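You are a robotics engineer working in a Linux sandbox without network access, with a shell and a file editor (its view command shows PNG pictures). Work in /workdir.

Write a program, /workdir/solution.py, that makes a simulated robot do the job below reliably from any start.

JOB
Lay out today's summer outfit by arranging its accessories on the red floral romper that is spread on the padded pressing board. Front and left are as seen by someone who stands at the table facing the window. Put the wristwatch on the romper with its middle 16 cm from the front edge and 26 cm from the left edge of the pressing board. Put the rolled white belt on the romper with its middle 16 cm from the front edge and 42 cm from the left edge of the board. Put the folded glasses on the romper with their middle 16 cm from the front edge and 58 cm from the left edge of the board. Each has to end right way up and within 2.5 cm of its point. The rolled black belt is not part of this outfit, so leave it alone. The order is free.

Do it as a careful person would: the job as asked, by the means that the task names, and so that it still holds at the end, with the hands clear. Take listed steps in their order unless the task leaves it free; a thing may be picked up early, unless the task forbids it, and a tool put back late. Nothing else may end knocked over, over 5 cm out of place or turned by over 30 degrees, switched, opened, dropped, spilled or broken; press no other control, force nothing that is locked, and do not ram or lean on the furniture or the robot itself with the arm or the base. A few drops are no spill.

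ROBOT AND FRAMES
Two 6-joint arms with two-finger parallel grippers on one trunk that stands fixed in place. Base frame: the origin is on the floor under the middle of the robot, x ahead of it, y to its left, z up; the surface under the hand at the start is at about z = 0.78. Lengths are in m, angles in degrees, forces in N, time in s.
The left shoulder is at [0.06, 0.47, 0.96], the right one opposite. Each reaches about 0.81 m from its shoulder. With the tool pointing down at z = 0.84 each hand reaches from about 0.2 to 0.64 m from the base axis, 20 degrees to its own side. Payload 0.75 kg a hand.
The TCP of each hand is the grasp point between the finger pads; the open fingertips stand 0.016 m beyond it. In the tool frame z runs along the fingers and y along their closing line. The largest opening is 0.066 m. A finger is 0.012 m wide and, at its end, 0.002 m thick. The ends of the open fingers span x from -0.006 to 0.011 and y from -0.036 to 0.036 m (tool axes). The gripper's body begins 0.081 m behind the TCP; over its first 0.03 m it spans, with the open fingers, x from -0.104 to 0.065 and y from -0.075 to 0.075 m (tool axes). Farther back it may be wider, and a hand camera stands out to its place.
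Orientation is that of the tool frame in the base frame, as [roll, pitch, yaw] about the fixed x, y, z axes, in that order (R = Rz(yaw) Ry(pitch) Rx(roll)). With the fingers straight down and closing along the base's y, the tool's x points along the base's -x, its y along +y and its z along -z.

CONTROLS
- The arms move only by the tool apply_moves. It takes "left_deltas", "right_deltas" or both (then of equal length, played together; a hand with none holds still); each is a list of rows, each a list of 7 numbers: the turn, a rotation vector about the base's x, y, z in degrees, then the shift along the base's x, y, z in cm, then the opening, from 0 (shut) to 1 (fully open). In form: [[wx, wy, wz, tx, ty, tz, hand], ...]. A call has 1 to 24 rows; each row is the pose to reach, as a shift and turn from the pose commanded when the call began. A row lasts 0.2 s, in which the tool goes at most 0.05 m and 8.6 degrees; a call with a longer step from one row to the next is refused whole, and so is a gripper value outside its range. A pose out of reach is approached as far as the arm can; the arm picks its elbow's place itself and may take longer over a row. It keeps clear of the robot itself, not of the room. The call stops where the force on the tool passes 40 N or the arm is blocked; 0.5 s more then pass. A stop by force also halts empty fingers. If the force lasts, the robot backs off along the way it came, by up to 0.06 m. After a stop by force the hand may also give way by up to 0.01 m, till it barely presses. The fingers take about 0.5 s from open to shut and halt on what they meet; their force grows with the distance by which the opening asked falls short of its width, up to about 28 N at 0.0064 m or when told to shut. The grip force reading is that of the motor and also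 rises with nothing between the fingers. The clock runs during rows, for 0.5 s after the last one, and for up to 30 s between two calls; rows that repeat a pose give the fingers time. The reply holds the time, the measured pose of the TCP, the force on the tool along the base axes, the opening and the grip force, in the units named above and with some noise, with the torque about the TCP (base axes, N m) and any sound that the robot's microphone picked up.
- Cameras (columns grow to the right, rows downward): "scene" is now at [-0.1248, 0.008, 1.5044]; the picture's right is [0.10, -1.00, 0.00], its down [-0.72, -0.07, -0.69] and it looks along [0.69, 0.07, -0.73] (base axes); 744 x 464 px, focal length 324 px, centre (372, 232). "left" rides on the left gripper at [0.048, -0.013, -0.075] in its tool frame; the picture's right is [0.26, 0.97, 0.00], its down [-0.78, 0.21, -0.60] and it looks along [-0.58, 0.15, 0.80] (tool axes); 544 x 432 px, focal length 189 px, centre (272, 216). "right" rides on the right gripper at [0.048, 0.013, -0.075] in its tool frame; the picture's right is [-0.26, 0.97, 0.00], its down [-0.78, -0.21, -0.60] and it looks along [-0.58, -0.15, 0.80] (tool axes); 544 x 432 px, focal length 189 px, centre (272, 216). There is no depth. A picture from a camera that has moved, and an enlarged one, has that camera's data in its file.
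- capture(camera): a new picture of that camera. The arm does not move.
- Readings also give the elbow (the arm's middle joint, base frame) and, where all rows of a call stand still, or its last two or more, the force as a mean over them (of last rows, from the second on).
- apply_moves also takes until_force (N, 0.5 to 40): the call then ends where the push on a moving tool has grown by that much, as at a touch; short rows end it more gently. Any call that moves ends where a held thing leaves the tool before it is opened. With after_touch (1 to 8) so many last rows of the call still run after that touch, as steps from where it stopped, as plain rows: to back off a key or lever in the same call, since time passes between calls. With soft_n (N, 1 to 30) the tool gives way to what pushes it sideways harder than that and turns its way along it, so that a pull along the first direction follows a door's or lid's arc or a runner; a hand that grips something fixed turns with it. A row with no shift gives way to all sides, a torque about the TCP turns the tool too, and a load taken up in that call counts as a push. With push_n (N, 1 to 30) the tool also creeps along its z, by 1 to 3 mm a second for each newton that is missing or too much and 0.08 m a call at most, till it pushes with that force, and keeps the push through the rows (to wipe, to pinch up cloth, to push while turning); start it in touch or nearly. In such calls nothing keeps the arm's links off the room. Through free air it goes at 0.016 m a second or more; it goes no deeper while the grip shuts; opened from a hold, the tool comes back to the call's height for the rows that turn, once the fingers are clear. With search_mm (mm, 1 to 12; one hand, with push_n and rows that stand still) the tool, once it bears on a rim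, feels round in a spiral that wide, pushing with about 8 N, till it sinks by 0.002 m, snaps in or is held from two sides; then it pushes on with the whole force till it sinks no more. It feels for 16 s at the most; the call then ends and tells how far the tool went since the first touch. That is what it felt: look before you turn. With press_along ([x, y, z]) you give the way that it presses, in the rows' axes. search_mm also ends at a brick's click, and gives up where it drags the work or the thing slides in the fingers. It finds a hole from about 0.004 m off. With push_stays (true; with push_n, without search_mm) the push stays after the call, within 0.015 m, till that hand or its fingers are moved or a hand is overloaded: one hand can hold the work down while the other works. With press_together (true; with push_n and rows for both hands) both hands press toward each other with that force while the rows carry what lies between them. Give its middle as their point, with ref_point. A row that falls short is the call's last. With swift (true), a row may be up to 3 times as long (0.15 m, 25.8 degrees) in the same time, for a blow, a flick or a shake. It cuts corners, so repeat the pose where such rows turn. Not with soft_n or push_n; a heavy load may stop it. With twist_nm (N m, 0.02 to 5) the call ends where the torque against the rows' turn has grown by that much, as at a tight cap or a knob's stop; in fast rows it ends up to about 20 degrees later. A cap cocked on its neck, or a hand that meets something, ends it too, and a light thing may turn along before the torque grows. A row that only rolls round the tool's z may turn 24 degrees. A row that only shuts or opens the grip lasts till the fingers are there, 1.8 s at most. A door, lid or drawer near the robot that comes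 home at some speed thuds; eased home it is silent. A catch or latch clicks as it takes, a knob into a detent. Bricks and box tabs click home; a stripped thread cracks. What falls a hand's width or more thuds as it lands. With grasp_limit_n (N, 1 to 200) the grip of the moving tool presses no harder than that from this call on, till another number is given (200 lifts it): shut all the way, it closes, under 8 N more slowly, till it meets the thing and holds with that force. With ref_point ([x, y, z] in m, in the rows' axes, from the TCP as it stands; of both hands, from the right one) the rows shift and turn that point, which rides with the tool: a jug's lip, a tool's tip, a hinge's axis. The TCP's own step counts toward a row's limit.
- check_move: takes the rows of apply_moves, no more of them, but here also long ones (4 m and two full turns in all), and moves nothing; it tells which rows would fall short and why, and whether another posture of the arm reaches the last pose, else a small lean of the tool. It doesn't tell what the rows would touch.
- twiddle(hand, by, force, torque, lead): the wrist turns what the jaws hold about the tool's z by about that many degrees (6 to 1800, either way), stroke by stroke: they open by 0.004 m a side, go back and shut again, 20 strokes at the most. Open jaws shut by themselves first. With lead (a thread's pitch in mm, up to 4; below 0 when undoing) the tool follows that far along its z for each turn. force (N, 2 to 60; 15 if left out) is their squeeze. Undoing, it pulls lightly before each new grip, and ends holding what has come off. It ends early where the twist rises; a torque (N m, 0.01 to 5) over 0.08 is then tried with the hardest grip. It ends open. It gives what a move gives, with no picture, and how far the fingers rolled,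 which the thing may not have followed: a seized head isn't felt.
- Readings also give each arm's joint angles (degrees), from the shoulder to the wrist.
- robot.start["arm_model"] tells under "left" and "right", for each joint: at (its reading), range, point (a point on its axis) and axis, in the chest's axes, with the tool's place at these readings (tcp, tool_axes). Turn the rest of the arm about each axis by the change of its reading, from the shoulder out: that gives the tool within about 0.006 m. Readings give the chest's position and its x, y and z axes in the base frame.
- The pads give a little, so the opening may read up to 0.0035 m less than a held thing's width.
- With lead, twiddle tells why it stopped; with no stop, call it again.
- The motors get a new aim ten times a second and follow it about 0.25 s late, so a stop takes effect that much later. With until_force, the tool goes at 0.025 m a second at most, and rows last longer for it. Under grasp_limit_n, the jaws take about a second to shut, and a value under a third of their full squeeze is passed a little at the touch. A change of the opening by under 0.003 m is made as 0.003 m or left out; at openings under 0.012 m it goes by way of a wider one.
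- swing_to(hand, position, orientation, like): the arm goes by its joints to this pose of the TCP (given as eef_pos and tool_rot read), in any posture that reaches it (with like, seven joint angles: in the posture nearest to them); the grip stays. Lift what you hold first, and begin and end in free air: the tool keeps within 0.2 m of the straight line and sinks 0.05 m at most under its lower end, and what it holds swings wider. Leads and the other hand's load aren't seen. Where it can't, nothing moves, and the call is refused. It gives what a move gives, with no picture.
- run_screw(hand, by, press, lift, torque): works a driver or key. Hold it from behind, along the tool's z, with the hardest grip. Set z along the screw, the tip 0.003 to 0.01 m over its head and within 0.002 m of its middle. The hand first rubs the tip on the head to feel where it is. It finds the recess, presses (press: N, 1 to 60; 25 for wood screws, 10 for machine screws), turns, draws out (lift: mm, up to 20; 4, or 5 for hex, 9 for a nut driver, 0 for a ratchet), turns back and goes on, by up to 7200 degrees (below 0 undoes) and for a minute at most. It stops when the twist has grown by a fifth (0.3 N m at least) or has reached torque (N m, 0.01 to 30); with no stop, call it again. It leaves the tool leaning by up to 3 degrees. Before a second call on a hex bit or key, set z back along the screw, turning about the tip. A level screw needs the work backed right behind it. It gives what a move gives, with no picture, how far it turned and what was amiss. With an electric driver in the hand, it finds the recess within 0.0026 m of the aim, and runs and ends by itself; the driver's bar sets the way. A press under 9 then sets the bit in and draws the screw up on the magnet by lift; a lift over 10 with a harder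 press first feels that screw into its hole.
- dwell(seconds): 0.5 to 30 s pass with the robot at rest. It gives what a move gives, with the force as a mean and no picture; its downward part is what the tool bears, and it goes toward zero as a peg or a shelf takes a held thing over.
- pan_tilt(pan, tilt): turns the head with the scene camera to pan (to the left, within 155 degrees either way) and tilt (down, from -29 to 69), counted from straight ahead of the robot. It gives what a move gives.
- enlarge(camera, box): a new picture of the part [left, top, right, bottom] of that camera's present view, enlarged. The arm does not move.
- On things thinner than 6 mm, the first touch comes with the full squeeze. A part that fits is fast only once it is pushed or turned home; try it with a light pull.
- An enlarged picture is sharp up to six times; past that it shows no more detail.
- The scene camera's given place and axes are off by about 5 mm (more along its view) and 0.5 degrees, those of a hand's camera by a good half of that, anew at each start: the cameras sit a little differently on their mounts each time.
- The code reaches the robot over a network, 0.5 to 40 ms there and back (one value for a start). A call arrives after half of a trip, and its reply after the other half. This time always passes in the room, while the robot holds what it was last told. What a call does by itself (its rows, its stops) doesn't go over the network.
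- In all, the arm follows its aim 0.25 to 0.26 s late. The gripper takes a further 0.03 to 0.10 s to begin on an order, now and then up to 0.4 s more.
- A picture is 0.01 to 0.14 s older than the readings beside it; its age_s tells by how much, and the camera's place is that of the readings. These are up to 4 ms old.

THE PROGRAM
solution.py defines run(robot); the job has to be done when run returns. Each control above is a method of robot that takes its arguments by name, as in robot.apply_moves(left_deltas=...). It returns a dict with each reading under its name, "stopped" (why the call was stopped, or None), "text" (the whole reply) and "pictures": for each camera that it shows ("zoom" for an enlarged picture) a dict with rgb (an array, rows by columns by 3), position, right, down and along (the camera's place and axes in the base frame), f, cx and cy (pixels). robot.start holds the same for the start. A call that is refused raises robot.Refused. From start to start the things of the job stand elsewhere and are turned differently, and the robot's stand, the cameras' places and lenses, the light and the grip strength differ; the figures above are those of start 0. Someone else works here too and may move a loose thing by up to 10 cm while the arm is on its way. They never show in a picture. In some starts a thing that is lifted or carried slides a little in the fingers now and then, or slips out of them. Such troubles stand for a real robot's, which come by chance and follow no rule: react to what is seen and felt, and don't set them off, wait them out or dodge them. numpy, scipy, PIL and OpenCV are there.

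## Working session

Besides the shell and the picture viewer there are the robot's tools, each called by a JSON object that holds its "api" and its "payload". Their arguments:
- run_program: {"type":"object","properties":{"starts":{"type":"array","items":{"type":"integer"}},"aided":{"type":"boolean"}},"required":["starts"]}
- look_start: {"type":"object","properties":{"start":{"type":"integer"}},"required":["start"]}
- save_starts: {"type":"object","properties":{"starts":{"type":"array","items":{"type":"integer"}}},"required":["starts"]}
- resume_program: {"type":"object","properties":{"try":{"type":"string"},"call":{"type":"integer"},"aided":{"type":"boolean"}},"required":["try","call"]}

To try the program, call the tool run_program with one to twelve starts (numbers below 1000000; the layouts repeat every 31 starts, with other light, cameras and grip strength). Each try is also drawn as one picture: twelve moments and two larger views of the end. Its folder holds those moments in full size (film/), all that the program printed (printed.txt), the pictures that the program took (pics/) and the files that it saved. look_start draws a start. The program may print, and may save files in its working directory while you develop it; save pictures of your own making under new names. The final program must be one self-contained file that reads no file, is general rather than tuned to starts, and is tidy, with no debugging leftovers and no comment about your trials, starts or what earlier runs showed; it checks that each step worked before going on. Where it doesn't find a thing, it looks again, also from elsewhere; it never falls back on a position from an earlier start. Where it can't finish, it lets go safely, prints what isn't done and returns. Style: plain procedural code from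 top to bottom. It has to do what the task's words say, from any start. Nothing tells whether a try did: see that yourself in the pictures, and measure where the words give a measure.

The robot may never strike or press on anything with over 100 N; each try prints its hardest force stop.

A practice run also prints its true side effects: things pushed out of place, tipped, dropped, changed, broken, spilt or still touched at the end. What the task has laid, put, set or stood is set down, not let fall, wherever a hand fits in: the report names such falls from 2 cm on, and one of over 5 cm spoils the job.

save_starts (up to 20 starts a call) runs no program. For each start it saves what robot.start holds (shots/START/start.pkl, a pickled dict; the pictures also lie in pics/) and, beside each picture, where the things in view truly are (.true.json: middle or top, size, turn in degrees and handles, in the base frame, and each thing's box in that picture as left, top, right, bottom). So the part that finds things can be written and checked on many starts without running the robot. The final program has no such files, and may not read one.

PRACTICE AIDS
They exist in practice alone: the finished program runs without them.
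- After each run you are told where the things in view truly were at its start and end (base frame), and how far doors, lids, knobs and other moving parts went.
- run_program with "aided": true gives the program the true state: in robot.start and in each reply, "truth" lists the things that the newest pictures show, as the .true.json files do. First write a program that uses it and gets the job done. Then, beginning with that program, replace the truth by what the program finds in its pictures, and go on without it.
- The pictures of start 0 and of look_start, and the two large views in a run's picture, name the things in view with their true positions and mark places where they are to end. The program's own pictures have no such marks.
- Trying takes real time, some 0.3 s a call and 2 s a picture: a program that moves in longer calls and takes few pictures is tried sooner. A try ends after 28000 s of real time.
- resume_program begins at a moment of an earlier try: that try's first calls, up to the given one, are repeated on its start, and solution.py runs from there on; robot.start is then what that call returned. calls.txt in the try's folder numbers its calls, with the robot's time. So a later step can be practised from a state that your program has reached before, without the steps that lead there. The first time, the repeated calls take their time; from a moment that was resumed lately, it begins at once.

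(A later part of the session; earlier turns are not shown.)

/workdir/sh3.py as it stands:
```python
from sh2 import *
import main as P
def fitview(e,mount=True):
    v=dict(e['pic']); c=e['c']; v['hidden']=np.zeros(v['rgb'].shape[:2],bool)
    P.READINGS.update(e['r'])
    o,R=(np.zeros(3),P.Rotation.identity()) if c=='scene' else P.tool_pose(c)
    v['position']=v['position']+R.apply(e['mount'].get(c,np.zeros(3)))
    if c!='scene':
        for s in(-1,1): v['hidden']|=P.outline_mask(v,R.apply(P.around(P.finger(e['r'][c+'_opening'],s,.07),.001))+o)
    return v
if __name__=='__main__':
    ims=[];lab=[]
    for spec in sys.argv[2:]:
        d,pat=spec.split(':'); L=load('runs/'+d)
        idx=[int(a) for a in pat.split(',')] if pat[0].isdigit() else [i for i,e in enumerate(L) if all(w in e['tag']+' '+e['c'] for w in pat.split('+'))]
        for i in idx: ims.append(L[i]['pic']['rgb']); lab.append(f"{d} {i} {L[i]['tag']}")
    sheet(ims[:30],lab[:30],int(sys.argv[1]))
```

View /workdir/start0/pics/000_scene.png

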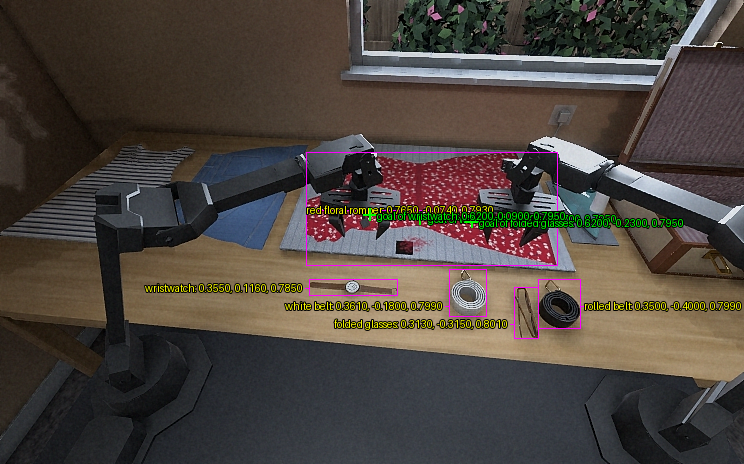

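```bash
cd /workdir && python t_rect.py && ls runs/008_start1 runs/006_start0 shots | head -80; cat runs/008_start1/log.txt | cut -c1-210 | head -230
```

```text
runs/006_start0:
calls.txt
film
film.png
log.pkl
pics
printed.txt
solution.py

runs/008_start1:
calls.txt
film
film.png
log.pkl
log.txt
pics
printed.txt
solution.py

shots:
0
1
10
11
12
13
14
15
16
17
18
19
2
20
3
4
5
6
7
8
9
    #1 pic 0 {'camera': 'left', 'box': [152, 107, 407, 254]}
> park left
    #2 t3 l cmd [ 17.5 402.8 -46.6] got [ 16.4 402.9 -42.2] at [0.2989, 0.4701, 1.0244] F[11.2, -0.4, 4.9] o 0.066 j6 83.9  
    #3 pic 1 {'camera': 'left', 'box': [152, 107, 407, 254]}
    #4 pic 2 {'camera': 'right', 'box': [136, 108, 393, 256]}
> park right
    #5 t5 r cmd [ -47.8 -185.6  -44. ] got [ -45.7 -184.1  -42.8] at [0.3021, -0.4685, 1.0212] F[12.4, 0.7, 5.6] o 0.066 j6 82.9  
    #6 pic 3 {'camera': 'right', 'box': [136, 108, 393, 256]}
    #8 pic 4 {'camera': 'scene'}
find_board: [ 0.4653 -0.0682  0.78   -0.209 ] {'left': array([-0.0004,  0.0005, -0.0008]), 'right': array([-0.0015, -0.0011,  0.0018]), 'scene': array([ 0.0043, -0.0003, -0.0055])}
> survey 
    #9 pic 5 {'camera': 'scene', 'box': [117, 146, 400, 337]}
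    #10 pic 6 {'camera': 'scene', 'box': [348, 140, 622, 322]}
    #11 pic 7 {'camera': 'scene', 'box': [217, 214, 368, 343]}
examine: watch at [0.302 0.141] -> watch m 0.74 [ 0.3067  0.137   0.78   90.9582] vs true [0.7 2.  1. ] yaw 1 tilt 1.0
    #12 pic 8 {'camera': 'scene', 'box': [365, 222, 478, 319]}
examine: belt at [ 0.296 -0.145] -> belt m 1.02 [ 0.3018 -0.1481  0.78    0.0552] vs true [1.4 2.9 1. ] yaw 0 tilt 1.0
    #13 pic 9 {'camera': 'scene', 'box': [426, 206, 532, 286]}
examine: glasses at [ 0.356 -0.307] -> glasses m 0.44 [ 0.3618 -0.3101  0.78   -0.8986] vs true [-0.2  0.9  0. ] yaw -1 tilt 0.0
    #14 pic 10 {'camera': 'scene', 'box': [451, 210, 579, 301]}
examine: black belt at [ 0.323 -0.388] -> black belt m 1.19 [ 0.3308 -0.3941  0.78   -1.3354] vs true [0.3 4.4 1. ] yaw -1 tilt 1.0
survey: watch miss 322 belt miss 314 glasses miss 275 missing []
> lay_out watch
    #15 check 'every row is in reach'
make_plan: watch left point [0.     0.     0.0204] z [-0.6428  0.     -0.766 ] az -89 turn 45 strain 0.00 0.00 clear 91 55
> take left watch
    #16 t13 l cmd [   7.3 -296.  -127.5] got [   4.7 -291.2 -125.2] at [0.3034, 0.1804, 0.8987] F[-8.7, 6.9, 2.6] o 0.054 j6 38.7  
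    #17 t14 l cmd [  2.6  -4.8 -52.3] got [  6.   -8.4 -47.6] at [0.3094, 0.172, 0.8511] F[2.6, 0.4, 6.4] o 0.054 j6 33.3  
    #18 pic 11 {'camera': 'left', 'box': [0, 0, 544, 195]}
hand_look: watch m 0.57 [ 0.3074  0.1401  0.7816 93.9456] change [0.7 3.1 1.6 3. ] vs true [1.4 5.1 2.6] yaw 4 tilt 1.0
    #19 t15 l cmd [ -2.  -31.9 -24.1] got [ -4.8 -29.3 -28.2] at [0.3046, 0.1427, 0.8229] F[-5.6, 7.4, 5.5] o 0.054 j6 27.9  
    #20 t16 l cmd [ 2.8 -2.6  4.1] got [ 1.9 -2.9  1.4] at [0.3065, 0.1398, 0.8243] F[-5.5, 6.9, 1.6] o 0.054 j6 27.6  
    #21 t17 l cmd [0.9 0.3 2.7] got [ 1.2 -0.8  0.6] at [0.3077, 0.139, 0.8249] F[-0.8, 1.4, 0.3] o 0.054 j6 27.5  
    #22 pic 12 {'camera': 'left', 'box': [212, 0, 544, 194]}
hand_look: watch m 0.16 None change None 
take: FAILED
> park left
    #23 t18 l cmd [-24.8  33.1 115.1] got [-23.9  31.6 108.9] at [0.2838, 0.1706, 0.9338] F[2.6, -4.8, -7.6] o 0.054 j6 37.1  
    #24 t22 l cmd [ 16.2 299.4  86.2] got [ 16.1 296.1  96.8] at [0.2999, 0.4667, 1.0306] F[-8.9, -0.9, -6.7] o 0.054 j6 83.3  
> survey 
    #25 pic 13 {'camera': 'scene', 'box': [220, 213, 369, 340]}
examine: watch at [0.3067 0.137 ] -> watch m 0.12 [  0.3199   0.1518   0.78   104.9585] vs true [ 23.9 -38.2   1. ] yaw 15 tilt 1.0
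    #26 pic 14 {'camera': 'scene', 'box': [117, 146, 400, 337]}
    #27 pic 15 {'camera': 'scene', 'box': [348, 140, 622, 322]}
    #28 pic 16 {'camera': 'scene', 'box': [189, 218, 343, 349]}
examine: watch at [0.293 0.195] -> watch m 0.73 [ 0.2972  0.1921  0.78   91.0994] vs true [1.2 2.1 1. ] yaw 1 tilt 1.0
    #29 pic 17 {'camera': 'scene', 'box': [366, 220, 479, 316]}
examine: belt at [ 0.3018 -0.1481] -> belt m 1.02 [ 0.3019 -0.1481  0.78   -0.0148] vs true [1.5 2.9 1. ] yaw -0 tilt 1.0
    #30 pic 18 {'camera': 'scene', 'box': [426, 204, 533, 284]}
examine: glasses at [ 0.3618 -0.3101] -> glasses m 0.44 [ 0.362  -0.31    0.78   -0.8762] vs true [0. 1. 0.] yaw -1 tilt 0.0
    #31 pic 19 {'camera': 'scene', 'box': [453, 208, 580, 298]}
examine: black belt at [ 0.3308 -0.3941] -> black belt m 1.18 [ 0.3307 -0.3941  0.78   -1.1802] vs true [0.3 4.5 1. ] yaw -1 tilt 1.0
survey: watch miss 344 belt miss 314 glasses miss 275 missing []
> lay_out watch
    #32 check 'every row is in reach'
make_plan: watch left point [0.     0.     0.0204] z [-0.6428  0.     -0.766 ] az -89 turn 45 strain 0.00 0.00 clear 101 55
> take left watch
    #33 t29 l cmd [  -3.4 -236.1 -134.2] got [  -3.8 -230.7 -133.7] at [0.2961, 0.236, 0.8969] F[-8.3, 6.0, 3.5] o 0.054 j6 42.2  
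    #34 t30 l cmd [  0.4  -5.4 -50.5] got [  3.9  -8.7 -46.7] at [0.3, 0.2273, 0.8502] F[2.4, 1.7, 5.3] o 0.054 j6 37.7  
    #35 pic 20 {'camera': 'left', 'box': [0, 0, 544, 196]}
hand_look: watch m 0.60 [ 0.2976  0.1947  0.7811 93.9617] change [0.4 2.7 1.1 2.9] vs true [1.6 4.7 2.1] yaw 4 tilt 1.0
    #36 t31 l cmd [ -2.4 -32.6 -23.7] got [ -6.5 -29.5 -26.8] at [0.2935, 0.1978, 0.8234] F[-5.5, 5.1, 4.9] o 0.054 j6 30.9  
    #37 t32 l cmd [ 4.1 -3.1  3.1] got [ 4.6 -3.9  2.3] at [0.2981, 0.1939, 0.8257] F[-8.7, 6.6, 4.1] o 0.054 j6 30.7  
    #38 pic 21 {'camera': 'left', 'box': [213, 0, 544, 193]}
hand_look: watch m 0.81 [ 0.2965  0.1941  0.7799 93.9617] change [-1.1 -0.6 -1.2  0. ] vs true [0.5 4.1 0.9] yaw 4 tilt 1.0
    #39 t33 l cmd [-1.6  0.2 -5. ] got [ 0.6 -0.7 -3. ] at [0.2987, 0.1932, 0.8227] F[-2.5, 1.2, 5.5] o 0.054 j6 30.8  
    #40 t33 l cmd [-2.2  0.9 -5. ] got [ 0.2 -0.4 -4.2] at [0.2989, 0.1928, 0.8185] F[1.9, -1.3, 4.9] o 0.054 j6 30.8  
    #41 t34 l cmd [-2.4  1.3 -5. ] got [-2.3  1.3 -4.7] at [0.2966, 0.1941, 0.8138] F[2.1, -0.3, 5.5] o 0.054 j6 30.8  
    #42 t35 l cmd [-0.1  0.  -5. ] got [-3.1  1.2 -7. ] at [0.2935, 0.1953, 0.8068] F[-2.8, 0.1, 6.0] o 0.054 j6 31.1  
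    #43 t36 l cmd [ 3.  -1.2 -5. ] got [ 1.3 -0.9 -5. ] at [0.2948, 0.1944, 0.8018] F[-4.3, 3.3, 6.0] o 0.054 j6 31.1  
    #44 t36 l cmd [ 1.7 -0.3 -2.5] got [ 0.2 -0.1 -2.7] at [0.295, 0.1943, 0.7991] F[-9.5, 7.4, 12.0] o 0.0542 j6 31.1  
creep: True left [ 1.5 -0.2  1.2]
    #45 pic 22 {'camera': 'left', 'box': [202, 0, 544, 219]}
hand_look: watch m 0.70 [ 0.2975  0.1953  0.7801 93.9617] change [1.  1.2 0.2 0. ] vs true [1.5 5.3 1.1] yaw 4 tilt 1.0
    #46 t38 l cmd [0. 0. 0.] got [ 2.  -0.7  0.4] at [0.297, 0.1936, 0.7995] F[-6.2, 4.6, 6.4] o 0.0384 j6 31.3  
take: ok width 0.0384 off [0.5 1.7 1. ]
carrying_height: 0.816
    #47 t39 l cmd [ 0.5  1.7 37. ] got [-2.9  4.4 24.8] at [0.2941, 0.198, 0.8243] F[1.6, -3.3, -10.6] o 0.0384 j6 31.2  
    #48 t40 l cmd [ 3.4 -2.7 12.2] got [ 3.7 -2.4 11.8] at [0.2978, 0.1956, 0.8361] F[3.1, -1.1, -9.1] o 0.0384 j6 31.2  
    #49 t44 l cmd [ 328.4 -101.1    0.4] got [ 330.2 -100.6    3.3] at [0.628, 0.095, 0.8394] F[-19.0, 12.0, 2.7] o 0.0384 j6 29.2  
    #50 t44 l cmd [-1.8 -0.5 -2.9] got [-1.6 -2.3 -2.1] at [0.6264, 0.0927, 0.8373] F[-19.8, 10.5, 3.2] o 0.0384 j6 29.7  
    #51 pic 23 {'camera': 'left'}
    #52 pic 24 {'camera': 'scene', 'box': [245, 138, 394, 236]}
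> set_down left watch
    #53 t46 l cmd [-0.2  1.8 -5. ] got [ 0.1 -1.2 -2.1] at [0.6265, 0.0915, 0.8352] F[-4.1, 1.8, 2.8] o 0.0384 j6 29.3  
    #54 t46 l cmd [-0.3  3.  -5. ] got [ 0.4  2.  -3.9] at [0.6269, 0.0935, 0.8313] F[3.2, -1.6, 3.9] o 0.0384 j6 29.3  
    #55 t47 l cmd [-0.7  1.  -5. ] got [-1.3  1.6 -5.5] at [0.6256, 0.0951, 0.8258] F[2.9, -2.8, 4.2] o 0.0384 j6 28.4  
    #56 t48 l cmd [ 0.6 -0.6 -5. ] got [-0.4 -0.3 -6. ] at [0.6252, 0.0948, 0.8198] F[0.3, 0.0, 5.1] o 0.0384 j6 27.8  
    #57 t48 l cmd [ 1.  -0.3 -5. ] got [-0.1  0.1 -4.5] at [0.6251, 0.0949, 0.8153] F[-17.3, 8.7, 6.6] o 0.0384 j6 27.6  
    #58 t49 l cmd [ 1.1 -0.4 -5. ] got [ 2.7 -1.  -0.2] at [0.6278, 0.0939, 0.8151] F[-17.3, 9.5, 8.2] o 0.0384 j6 27.3  
    #59 t50 l cmd [-1.6  0.6 -5. ] got [ 2.6 -0.1 -0.1] at [0.6304, 0.0938, 0.815] F[6.2, -2.5, 8.5] o 0.0384 j6 25.9  
creep: False left [ -4.2   0.7 -20.5]
> ease_off left
    #60 t51 l cmd [ 0.  0. 12.] got [-1.1  0.7  0. ] at [0.6293, 0.0945, 0.815] F[8.5, -5.0, 1.1] o 0.0384 j6 26.4  
    #61 t52 l cmd [0. 0. 0.] got [1.1 1.8 0.2] at [0.6304, 0.0963, 0.8152] F[4.6, -2.2, 2.0] o 0.0534 j6 26.6  
> withdraw left watch
    #62 t52 l cmd [ 0.  0. 10.] got [-1.9  0.9  0.1] at [0.6285, 0.0972, 0.8153] F[8.6, -4.4, -1.5] o 0.0534 j6 27.5  
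    #63 t53 l cmd [ 1.9 -0.9 10. ] got [-1.   1.1  0.3] at [0.6275, 0.0983, 0.8156] F[-0.1, 0.4, -4.4] o 0.0536 j6 28.4  
    #64 t54 l cmd [ 2.9 -2.  10. ] got [ 1.1 -0.5  1. ] at [0.6286, 0.0978, 0.8166] F[24.0, -13.0, -7.3] o 0.0536 j6 28.0  
    #65 t54 l cmd [ 1.8 -1.5 10. ] got [ 0.8 -0.5  5.4] at [0.6294, 0.0973, 0.822] F[1.0, 0.1, -7.9] o 0.0536 j6 28.3  
    #66 t55 l cmd [ 1. -1. 10.] got [ 2.  -1.7 11.6] at [0.6314, 0.0956, 0.8336] F[7.1, -4.0, -7.7] o 0.0536 j6 28.2  
    #67 t56 l cmd [-1.   0.7  7.6] got [-0.9  1.   6.2] at [0.6305, 0.0966, 0.8398] F[0.6, -0.1, -9.4] o 0.0536 j6 29.3  
creep: True left [-0.1 -0.3  0.4]
    #68 pic 25 {'camera': 'left', 'box': [62, 0, 544, 192]}
    #69 t57 l cmd [-33.4  23.2  20.7] got [-30.5  16.5  30.6] at [0.6, 0.1131, 0.8704] F[17.6, -11.3, -5.1] o 0.0536 j6 26.6  
    #70 t58 l cmd [-2.9  6.7 -9.9] got [ -5.5   8.1 -11.5] at [0.5945, 0.1212, 0.8589] F[19.1, -12.4, -6.3] o 0.0536 j6 25.0  
    #71 pic 26 {'camera': 'left', 'box': [90, 0, 544, 199]}
> park left
    #72 t59 l cmd [-53.4  34.9  81.1] got [-47.   31.2  88.8] at [0.5475, 0.1524, 0.9477] F[14.4, -9.5, -2.6] o 0.0536 j6 28.5  
    #73 t62 l cmd [-247.5  317.6   72.3] got [-244.9  316.6   94.3] at [0.3026, 0.469, 1.042] F[12.0, -1.2, 4.0] o 0.0536 j6 85.2  
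> survey 
    #74 pic 27 {'camera': 'scene', 'box': [261, 136, 378, 223]}
examine: watch at [0.6259 0.0913] -> watch m 0.44 [  0.629    0.0954   0.794  136.8865] vs true [0.  1.4 1. ] yaw 1 tilt 1.0
    #75 pic 28 {'camera': 'scene', 'box': [117, 146, 400, 337]}
    #76 pic 29 {'camera': 'scene', 'box': [348, 140, 622, 322]}
    #77 pic 30 {'camera': 'scene', 'box': [260, 134, 376, 220]}
examine: watch at [0.638 0.096] -> watch m 0.47 [  0.6292   0.0954   0.794  136.6047] vs true [0.2 1.4 1. ] yaw 1 tilt 1.0
    #78 pic 31 {'camera': 'scene', 'box': [289, 114, 397, 189]}
examine: watch at [0.752 0.027] -> watch m 0.15 [ 0.7713 -0.0051  0.794  30.4445] vs true [142.3 -99.1   1. ] yaw -106 tilt 1.0
    #79 pic 32 {'camera': 'scene', 'box': [225, 124, 339, 204]}
examine: watch at [0.704 0.201] -> watch m 0.21 [ 0.6919  0.1999  0.794  32.4378] vs true [ 62.9 105.9   1. ] yaw -104 tilt 1.0
    #80 pic 33 {'camera': 'scene', 'box': [338, 121, 448, 199]}
examine: watch at [ 0.701 -0.115] -> watch m 0.22 [ 0.6925 -0.1179  0.794  30.5272] vs true [  63.5 -211.9    1. ] yaw -105 tilt 1.0
    #81 pic 34 {'camera': 'scene', 'box': [281, 122, 392, 201]}
examine: watch at [0.704 0.045] -> watch m 0.21 [ 0.6953  0.0406  0.794  31.7953] vs true [ 66.3 -53.4   1. ] yaw -104 tilt 1.0
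    #82 pic 35 {'camera': 'scene', 'box': [366, 220, 479, 316]}
examine: belt at [ 0.3019 -0.1481] -> belt m 1.03 [ 0.3019 -0.1481  0.78    0.0008] vs true [1.5 2.9 1. ] yaw 0 tilt 1.0
    #83 pic 36 {'camera': 'scene', 'box': [426, 204, 533, 284]}
examine: glasses at [ 0.362 -0.31 ] -> glasses m 0.44 [ 0.362  -0.3101  0.78   -0.8717] vs true [0.  0.9 0. ] yaw -1 tilt 0.0
    #84 pic 37 {'camera': 'scene', 'box': [453, 208, 580, 298]}
examine: black belt at [ 0.3307 -0.3941] -> black belt m 1.18 [ 0.3307 -0.3941  0.78   -1.1436] vs true [0.3 4.5 1. ] yaw -1 tilt 1.0
survey: watch miss 5 belt miss 314 glasses miss 275 missing []
> lay_out belt
    #85 check 'every row is in reach'
make_plan: belt right point [ 0.003 -0.029  0.039] z [ 0.5736  0.     -0.8192] az 0 turn 15 strain 0.00 0.21 clear 84 79
> take right belt
    #86 t68 r cmd [-33.  293.1 -97.2] got [-34.  287.2 -97.5] at [0.2655, -0.183, 0.9236] F[-3.4, -13.2, -1.7] o 0.048 j6 52.7  
    #87 t69 r cmd [  1.    5.9 -49.7] got [  3.   12.3 -44. ] at [0.2685, -0.1707, 0.8796] F[-0.4, 3.4, 7.1] o 0.048 j6 46.0  
    #88 pic 38 {'camera': 'right', 'box': [73, 0, 544, 205]}
hand_look: belt m 0.87 [ 0.3091 -0.1423  0.7854  0.0008] change [7.2 5.9 5.4 0. ] vs true [8.7 8.7 6.4] yaw 0 tilt 1.0
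    #89 t70 r cmd [ 25.3  -0.6 -29. ] got [ 22.4  -5.4 -33.2] at [0.2909, -0.1761, 0.8464] F[-5.4, -11.0, 3.8] o 0.048 j6 41.1  
    #90 t70 r cmd [2.9 4.8 4.2] got [2.3 3.8 1.7] at [0.2932, -0.1723, 0.8481] F[-5.4, -8.8, 1.4] o 0.048 j6 40.5  
    #91 t71 r cmd [0.6 1.  2.5] got [0.6 2.3 1.4] at [0.2938, -0.17, 0.8495] F[-4.2, -9.7, -1.7] o 0.048 j6 40.7  
    #92 pic 39 {'camera': 'right', 'box': [196, 0, 472, 212]}
hand_look: belt m 0.83 [ 0.305  -0.1429  0.7827  0.0008] change [-4.1 -0.7 -2.7  0. ] vs true [4.6 8.1 3.7] yaw 0 tilt 1.0
    #93 t72 r cmd [-4.1 -1.9 -1.5] got [-1.   1.6  1.4] at [0.2928, -0.1684, 0.8509] F[2.7, 4.0, 2.6] o 0.048 j6 41.1  
    #94 t73 r cmd [-3.1 -3.5 -2.9] got [-2.6 -4.2 -3. ] at [0.2902, -0.1726, 0.8479] F[2.8, 8.7, 0.9] o 0.048 j6 41.0  
    #95 pic 40 {'camera': 'right', 'box': [198, 0, 480, 209]}
hand_look: belt m 0.78 [ 0.3052 -0.1422  0.7827  0.0008] change [0.2 0.7 0.  0. ] vs true [4.8 8.8 3.7] yaw 0 tilt 1.0
    #96 t74 r cmd [ 2.7  1.4 -4.2] got [ 0.5  2.7 -0.8] at [0.2907, -0.1699, 0.8471] F[-2.2, 0.9, 5.5] o 0.048 j6 40.0  
    #97 t74 r cmd [ 2.7 -1.3 -4.2] got [ 2.2 -3.3 -5.1] at [0.2929, -0.1732, 0.842] F[-1.6, -2.9, 4.5] o 0.048 j6 39.9  
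    #98 t75 r cmd [ 3.6  2.  -3.6] got [ 2.9 -0.2 -4. ] at [0.2958, -0.1734, 0.838] F[-6.5, -11.2, 10.5] o 0.0478 j6 39.7  
    #99 t76 r cmd [ 3.6  2.2 -3.6] got [ 3.8  3.5 -0.4] at [0.2996, -0.1699, 0.8376] F[-7.9, -11.5, 11.9] o 0.0478 j6 39.1  
    #100 t76 r cmd [ 1.2 -1.3 -5.3] got [ 2.3  2.2 -0.3] at [0.3019, -0.1677, 0.8373] F[-8.4, -11.0, 18.0] o 0.0476 j6 38.5  
    #101 t77 r cmd [-0.2 -3.5 -6.3] got [ 1.7  0.9 -0.2] at [0.3036, -0.1668, 0.8371] F[-7.7, -11.1, 24.9] o 0.0476 j6 38.3  
    #102 t78 r cmd [-1.3 -4.4 -7. ] got [ 0.3 -0.3 -0.1] at [0.3039, -0.1671, 0.837] F[-9.3, -11.6, 31.3] o 0.0476 j6 38.3  
creep: False left [  4.3  -4.1 -15.2]
> ease_off right
    #103 t79 r cmd [ 0.  0. 12.] got [ 0.  -0.8  0.2] at [0.3039, -0.1679, 0.8372] F[1.1, -1.4, 13.2] o 0.0488 j6 38.6  
    #104 pic 41 {'camera': 'right', 'box': [166, 0, 526, 217]}
hand_look: belt m 0.40 [ 0.3082 -0.1392  0.7827  0.0008] change [ 3.  3. -0.  0.] vs true [-2.2  3.8  3.7] yaw 0 tilt 1.0
> withdraw right belt
    #105 t80 r cmd [-5.7 -0.   8.2] got [-4.2 -4.9  0.9] at [0.2997, -0.1728, 0.8381] F[5.9, 8.6, 5.8] o 0.0482 j6 40.2  
    #106 t80 r cmd [-3.3  4.9  9.9] got [-6.   0.1  0.2] at [0.2937, -0.1727, 0.8383] F[8.7, 11.9, -4.6] o 0.048 j6 40.4  
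    #107 t81 r cmd [ 0.6  4.8 12.6] got [-1.6  3.   9.5] at [0.2921, -0.1697, 0.8478] F[5.0, 7.8, -7.0] o 0.048 j6 40.7  
    #108 t82 r cmd [-2.8  1.8 10.2] got [-3.1  1.7  9.9] at [0.289, -0.168, 0.8577] F[5.2, 11.7, -6.4] o 0.048 j6 41.8  
    #109 t83 r cmd [-4.   0.1  6.5] got [-4.1 -0.8  6.7] at [0.2849, -0.1688, 0.8644] F[3.5, 6.3, -8.3] o 0.048 j6 43.1  
creep: True left [ 0.6  0.9 -1. ]
take: FAILED
> park right
    #110 t84 r cmd [-22.5 -30.1  75.6] got [-20.7 -24.2  79.3] at [0.2642, -0.193, 0.9437] F[5.4, 12.7, -2.5] o 0.048 j6 53.9  
    #111 t86 r cmd [  35.8 -277.    76.3] got [  32.  -278.1   80.7] at [0.2962, -0.4711, 1.0244] F[-10.7, 0.3, -7.7] o 0.048 j6 83.1  
> survey 
    #112 pic 42 {'camera': 'scene', 'box': [259, 136, 377, 222]}
examine: watch at [0.6292 0.0954] -> watch m 0.48 [  0.629    0.0953   0.794  133.1547] vs true [-0.   1.3  1. ] yaw -3 tilt 1.0
    #113 pic 43 {'camera': 'scene', 'box': [117, 146, 400, 337]}
    #114 pic 44 {'camera': 'scene', 'box': [348, 140, 622, 322]}
    #115 pic 45 {'camera': 'scene', 'box': [260, 134, 376, 220]}
examine: watch at [0.638 0.096] -> watch m 0.48 [  0.6292   0.0954   0.794  136.6048] vs true [0.2 1.4 1. ] yaw 1 tilt 1.0
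    #116 pic 46 {'camera': 'scene', 'box': [289, 114, 397, 189]}
examine: watch at [0.752 0.027] -> watch m 0.17 [ 0.7666 -0.0087  0.794  29.4355] vs true [ 137.6 -102.7    1. ] yaw -107 tilt 1.0
    #117 pic 47 {'camera': 'scene', 'box': [338, 121, 448, 199]}
examine: watch at [ 0.701 -0.115] -> watch m 0.22 [ 0.6927 -0.1173  0.794  29.7404] vs true [  63.7 -211.3    1. ] yaw -106 tilt 1.0
    #118 pic 48 {'camera': 'scene', 'box': [225, 124, 339, 204]}
examine: watch at [0.704 0.201] -> watch m 0.22 [ 0.699   0.2023  0.794  31.9774] vs true [ 70.  108.3   1. ] yaw -104 tilt 1.0
    #119 pic 49 {'camera': 'scene', 'box': [281, 122, 392, 201]}
examine: watch at [0.704 0.045] -> watch m 0.21 [ 0.6958  0.0407  0.794  31.7062] vs true [ 66.8 -53.3   1. ] yaw -104 tilt 1.0
    #120 pic 50 {'camera': 'scene', 'box': [366, 220, 479, 316]}
examine: belt at [ 0.3019 -0.1481] -> belt m 1.03 [ 0.3005 -0.1459  0.78    0.3162] vs true [1.1 3.2 1. ] yaw 0 tilt 1.0
    #121 pic 51 {'camera': 'scene', 'box': [426, 204, 533, 284]}
examine: glasses at [ 0.362  -0.3101] -> glasses m 0.44 [ 0.362  -0.31    0.78   -0.8875] vs true [-0.  1.  0.] yaw -1 tilt 0.0
    #122 pic 52 {'camera': 'scene', 'box': [453, 208, 580, 298]}
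examine: black belt at [ 0.3307 -0.3941] -> black belt m 1.18 [ 0.3307 -0.3941  0.78   -1.2134] vs true [0.3 4.5 1. ] yaw -1 tilt 1.0
survey: watch miss 5 belt miss 315 glasses miss 275 missing []
> lay_out belt
    #123 check 'every row is in reach'
make_plan: belt right point [ 0.003 -0.029  0.039] z [ 0.5736  0.     -0.8192] az 0 turn 15 strain 0.00 0.20 clear 86 79
> take right belt
    #124 t93 r cmd [ -31.   296.  -100.5] got [-28.8 288.9 -99.7] at [0.2674, -0.1822, 0.9247] F[-3.6, -12.8, -0.8] o 0.048 j6 52.3  
    #125 t94 r cmd [ -2.2   7.1 -50.8] got [  0.   13.2 -46.2] at [0.2674, -0.169, 0.8785] F[1.3, 3.7, 5.9] o 0.048 j6 45.7  
    #126 pic 53 {'camera': 'right', 'box': [73, 0, 544, 206]}
hand_look: belt m 0.86 [ 0.3074 -0.1403  0.7857  0.3162] change [6.9 5.6 5.7 0. ] vs true [8.  8.8 6.7] yaw 0 tilt 1.0
    #127 t95 r cmd [ 24.8  -0.4 -27.6] got [ 20.7  -4.6 -31.5] at [0.2881, -0.1736, 0.847] F[-5.4, -11.4, 4.3] o 0.048 j6 41.2  
    #128 t95 r cmd [4.1 4.2 3.9] got [4.7 3.4 2. ] at [0.2928, -0.1702, 0.849] F[-4.6, -10.9, 1.4] o 0.048 j6 40.8  
    #129 t96 r cmd [-0.6  0.8  1.9] got [0.1 1.2 0.3] at [0.2929, -0.169, 0.8493] F[-4.2, -9.8, -0.2] o 0.048 j6 40.7  
    #130 pic 54 {'camera': 'right', 'box': [196, 0, 478, 211]}
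hand_look: belt m 0.83 [ 0.304  -0.1407  0.7827  0.3162] change [-3.3 -0.4 -2.9  0. ] vs true [4.6 8.4 3.7] yaw 0 tilt 1.0
    #131 t97 r cmd [-4.1 -0.8 -1.3] got [-2.2  2.2  0.3] at [0.2907, -0.1668, 0.8496] F[0.7, -0.7, 1.2] o 0.048 j6 40.7  
    #132 t98 r cmd [-1.9 -3.  -1.6] got [-2.3 -1.  -1.1] at [0.2884, -0.1678, 0.8485] F[3.4, 6.5, 0.9] o 0.048 j6 40.7  
    #133 t98 r cmd [ 0.4 -2.  -0.5] got [-0.5 -1.5 -0.8] at [0.2879, -0.1693, 0.8477] F[4.0, 6.2, 1.0] o 0.048 j6 40.8  
    #134 pic 55 {'camera': 'right', 'box': [198, 0, 471, 210]}
hand_look: belt m 0.82 [ 0.3036 -0.1402  0.7832  0.3162] change [-0.4  0.6  0.5  0. ] vs true [4.2 9.  4.2] yaw 0 tilt 1.0
    #135 t99 r cmd [ 3.6  0.1 -3.6] got [ 2.8 -1.5 -0.2] at [0.2907, -0.1708, 0.8475] F[-2.5, -2.5, 5.3] o 0.048 j6 40.8  
    #136 t100 r cmd [ 1.8  1.6 -4.8] got [ 1.6 -0.6 -5.6] at [0.2923, -0.1714, 0.8419] F[-4.7, -7.9, 3.2] o 0.048 j6 39.9  
    #137 t101 r cmd [ 3.4  2.2 -3.7] got [ 2.1  0.2 -5.4] at [0.2944, -0.1712, 0.8365] F[-6.5, -10.3, 5.1] o 0.048 j6 39.6  
    #138 t102 r cmd [ 4.5  2.  -3. ] got [ 4.7  2.1 -3.3] at [0.2991, -0.1691, 0.8332] F[-4.9, -11.3, 5.5] o 0.048 j6 38.8  
    #139 t102 r cmd [ 2.9 -0.1 -4.1] got [ 4.3  1.6 -3. ] at [0.3034, -0.1675, 0.8302] F[-3.4, -4.7, 3.7] o 0.048 j6 37.6  
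    #140 t103 r cmd [ 1.4 -1.7 -5.1] got [ 0.7 -0.8 -5.2] at [0.3041, -0.1683, 0.825] F[-4.3, -6.9, 5.4] o 0.048 j6 37.5  
    #141 t104 r cmd [ 3.3 -0.8 -3.6] got [ 3.  -2.2 -3.8] at [0.3071, -0.1705, 0.8212] F[-6.1, -9.6, 5.4] o 0.048 j6 37.4  
creep: True left [-0.3  1.4  1.1]
    #142 pic 56 {'camera': 'right', 'box': [166, 0, 544, 232]}
hand_look: belt m 0.65 [ 0.3033 -0.1403  0.7817  0.3162] change [-0.3 -0.1 -1.5  0. ] vs true [1.9 8.8 2.7] yaw -1 tilt 1.0
    #143 t105 r cmd [0. 0. 0.] got [1.1 1.1 0.2] at [0.3082, -0.1694, 0.8214] F[-5.3, -8.0, 5.5] o 0.0356 j6 37.1  
    #144 t106 r cmd [0. 0. 0.] got [ 0.1 -0.7 -0.2] at [0.3083, -0.1701, 0.8212] F[-3.6, -7.3, 3.7] o 0.0476 j6 37.1  
> withdraw right belt
    #145 t107 r cmd [-5.7 -0.   8.2] got [-4.  -1.  -0.2] at [0.3043, -0.1711, 0.821] F[4.1, 5.1, -6.8] o 0.0476 j6 37.9  
    #146 t107 r cmd [-3.   1.  10.1] got [-3.5  2.9  8.4] at [0.3008, -0.1682, 0.8294] F[5.9, 12.2, -7.6] o 0.0476 j6 38.7  
    #147 t108 r cmd [-4.6 -2.   9. ] got [-4.3 -1.2  9.9] at [0.2965, -0.1694, 0.8393] F[6.4, 13.5, -8.9] o 0.0476 j6 39.8  
    #148 t109 r cmd [-6.3 -0.8  7.8] got [-6.1 -0.5  8. ] at [0.2904, -0.1699, 0.8473] F[5.8, 13.0, -7.5] o 0.0476 j6 41.1  
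creep: True left [-0.5 -0.3  0.1]
numpy/_core/fromnumeric.py:3860: RuntimeWarning: Mean of empty slice.
  return _methods._mean(a, axis=axis, dtype=dtype,
numpy/_core/_methods.py:136: RuntimeWarning: invalid value encountered in divide
  ret = um.true_divide(
/workdir/main.py:190: RuntimeWarning: invalid value encountered in cast
  small = cv2.resize(np.uint8(filled), None, fx=min(1, 1 / mm), fy=min(1, 1 / mm), interpolation=cv2.INTER_AREA)
```

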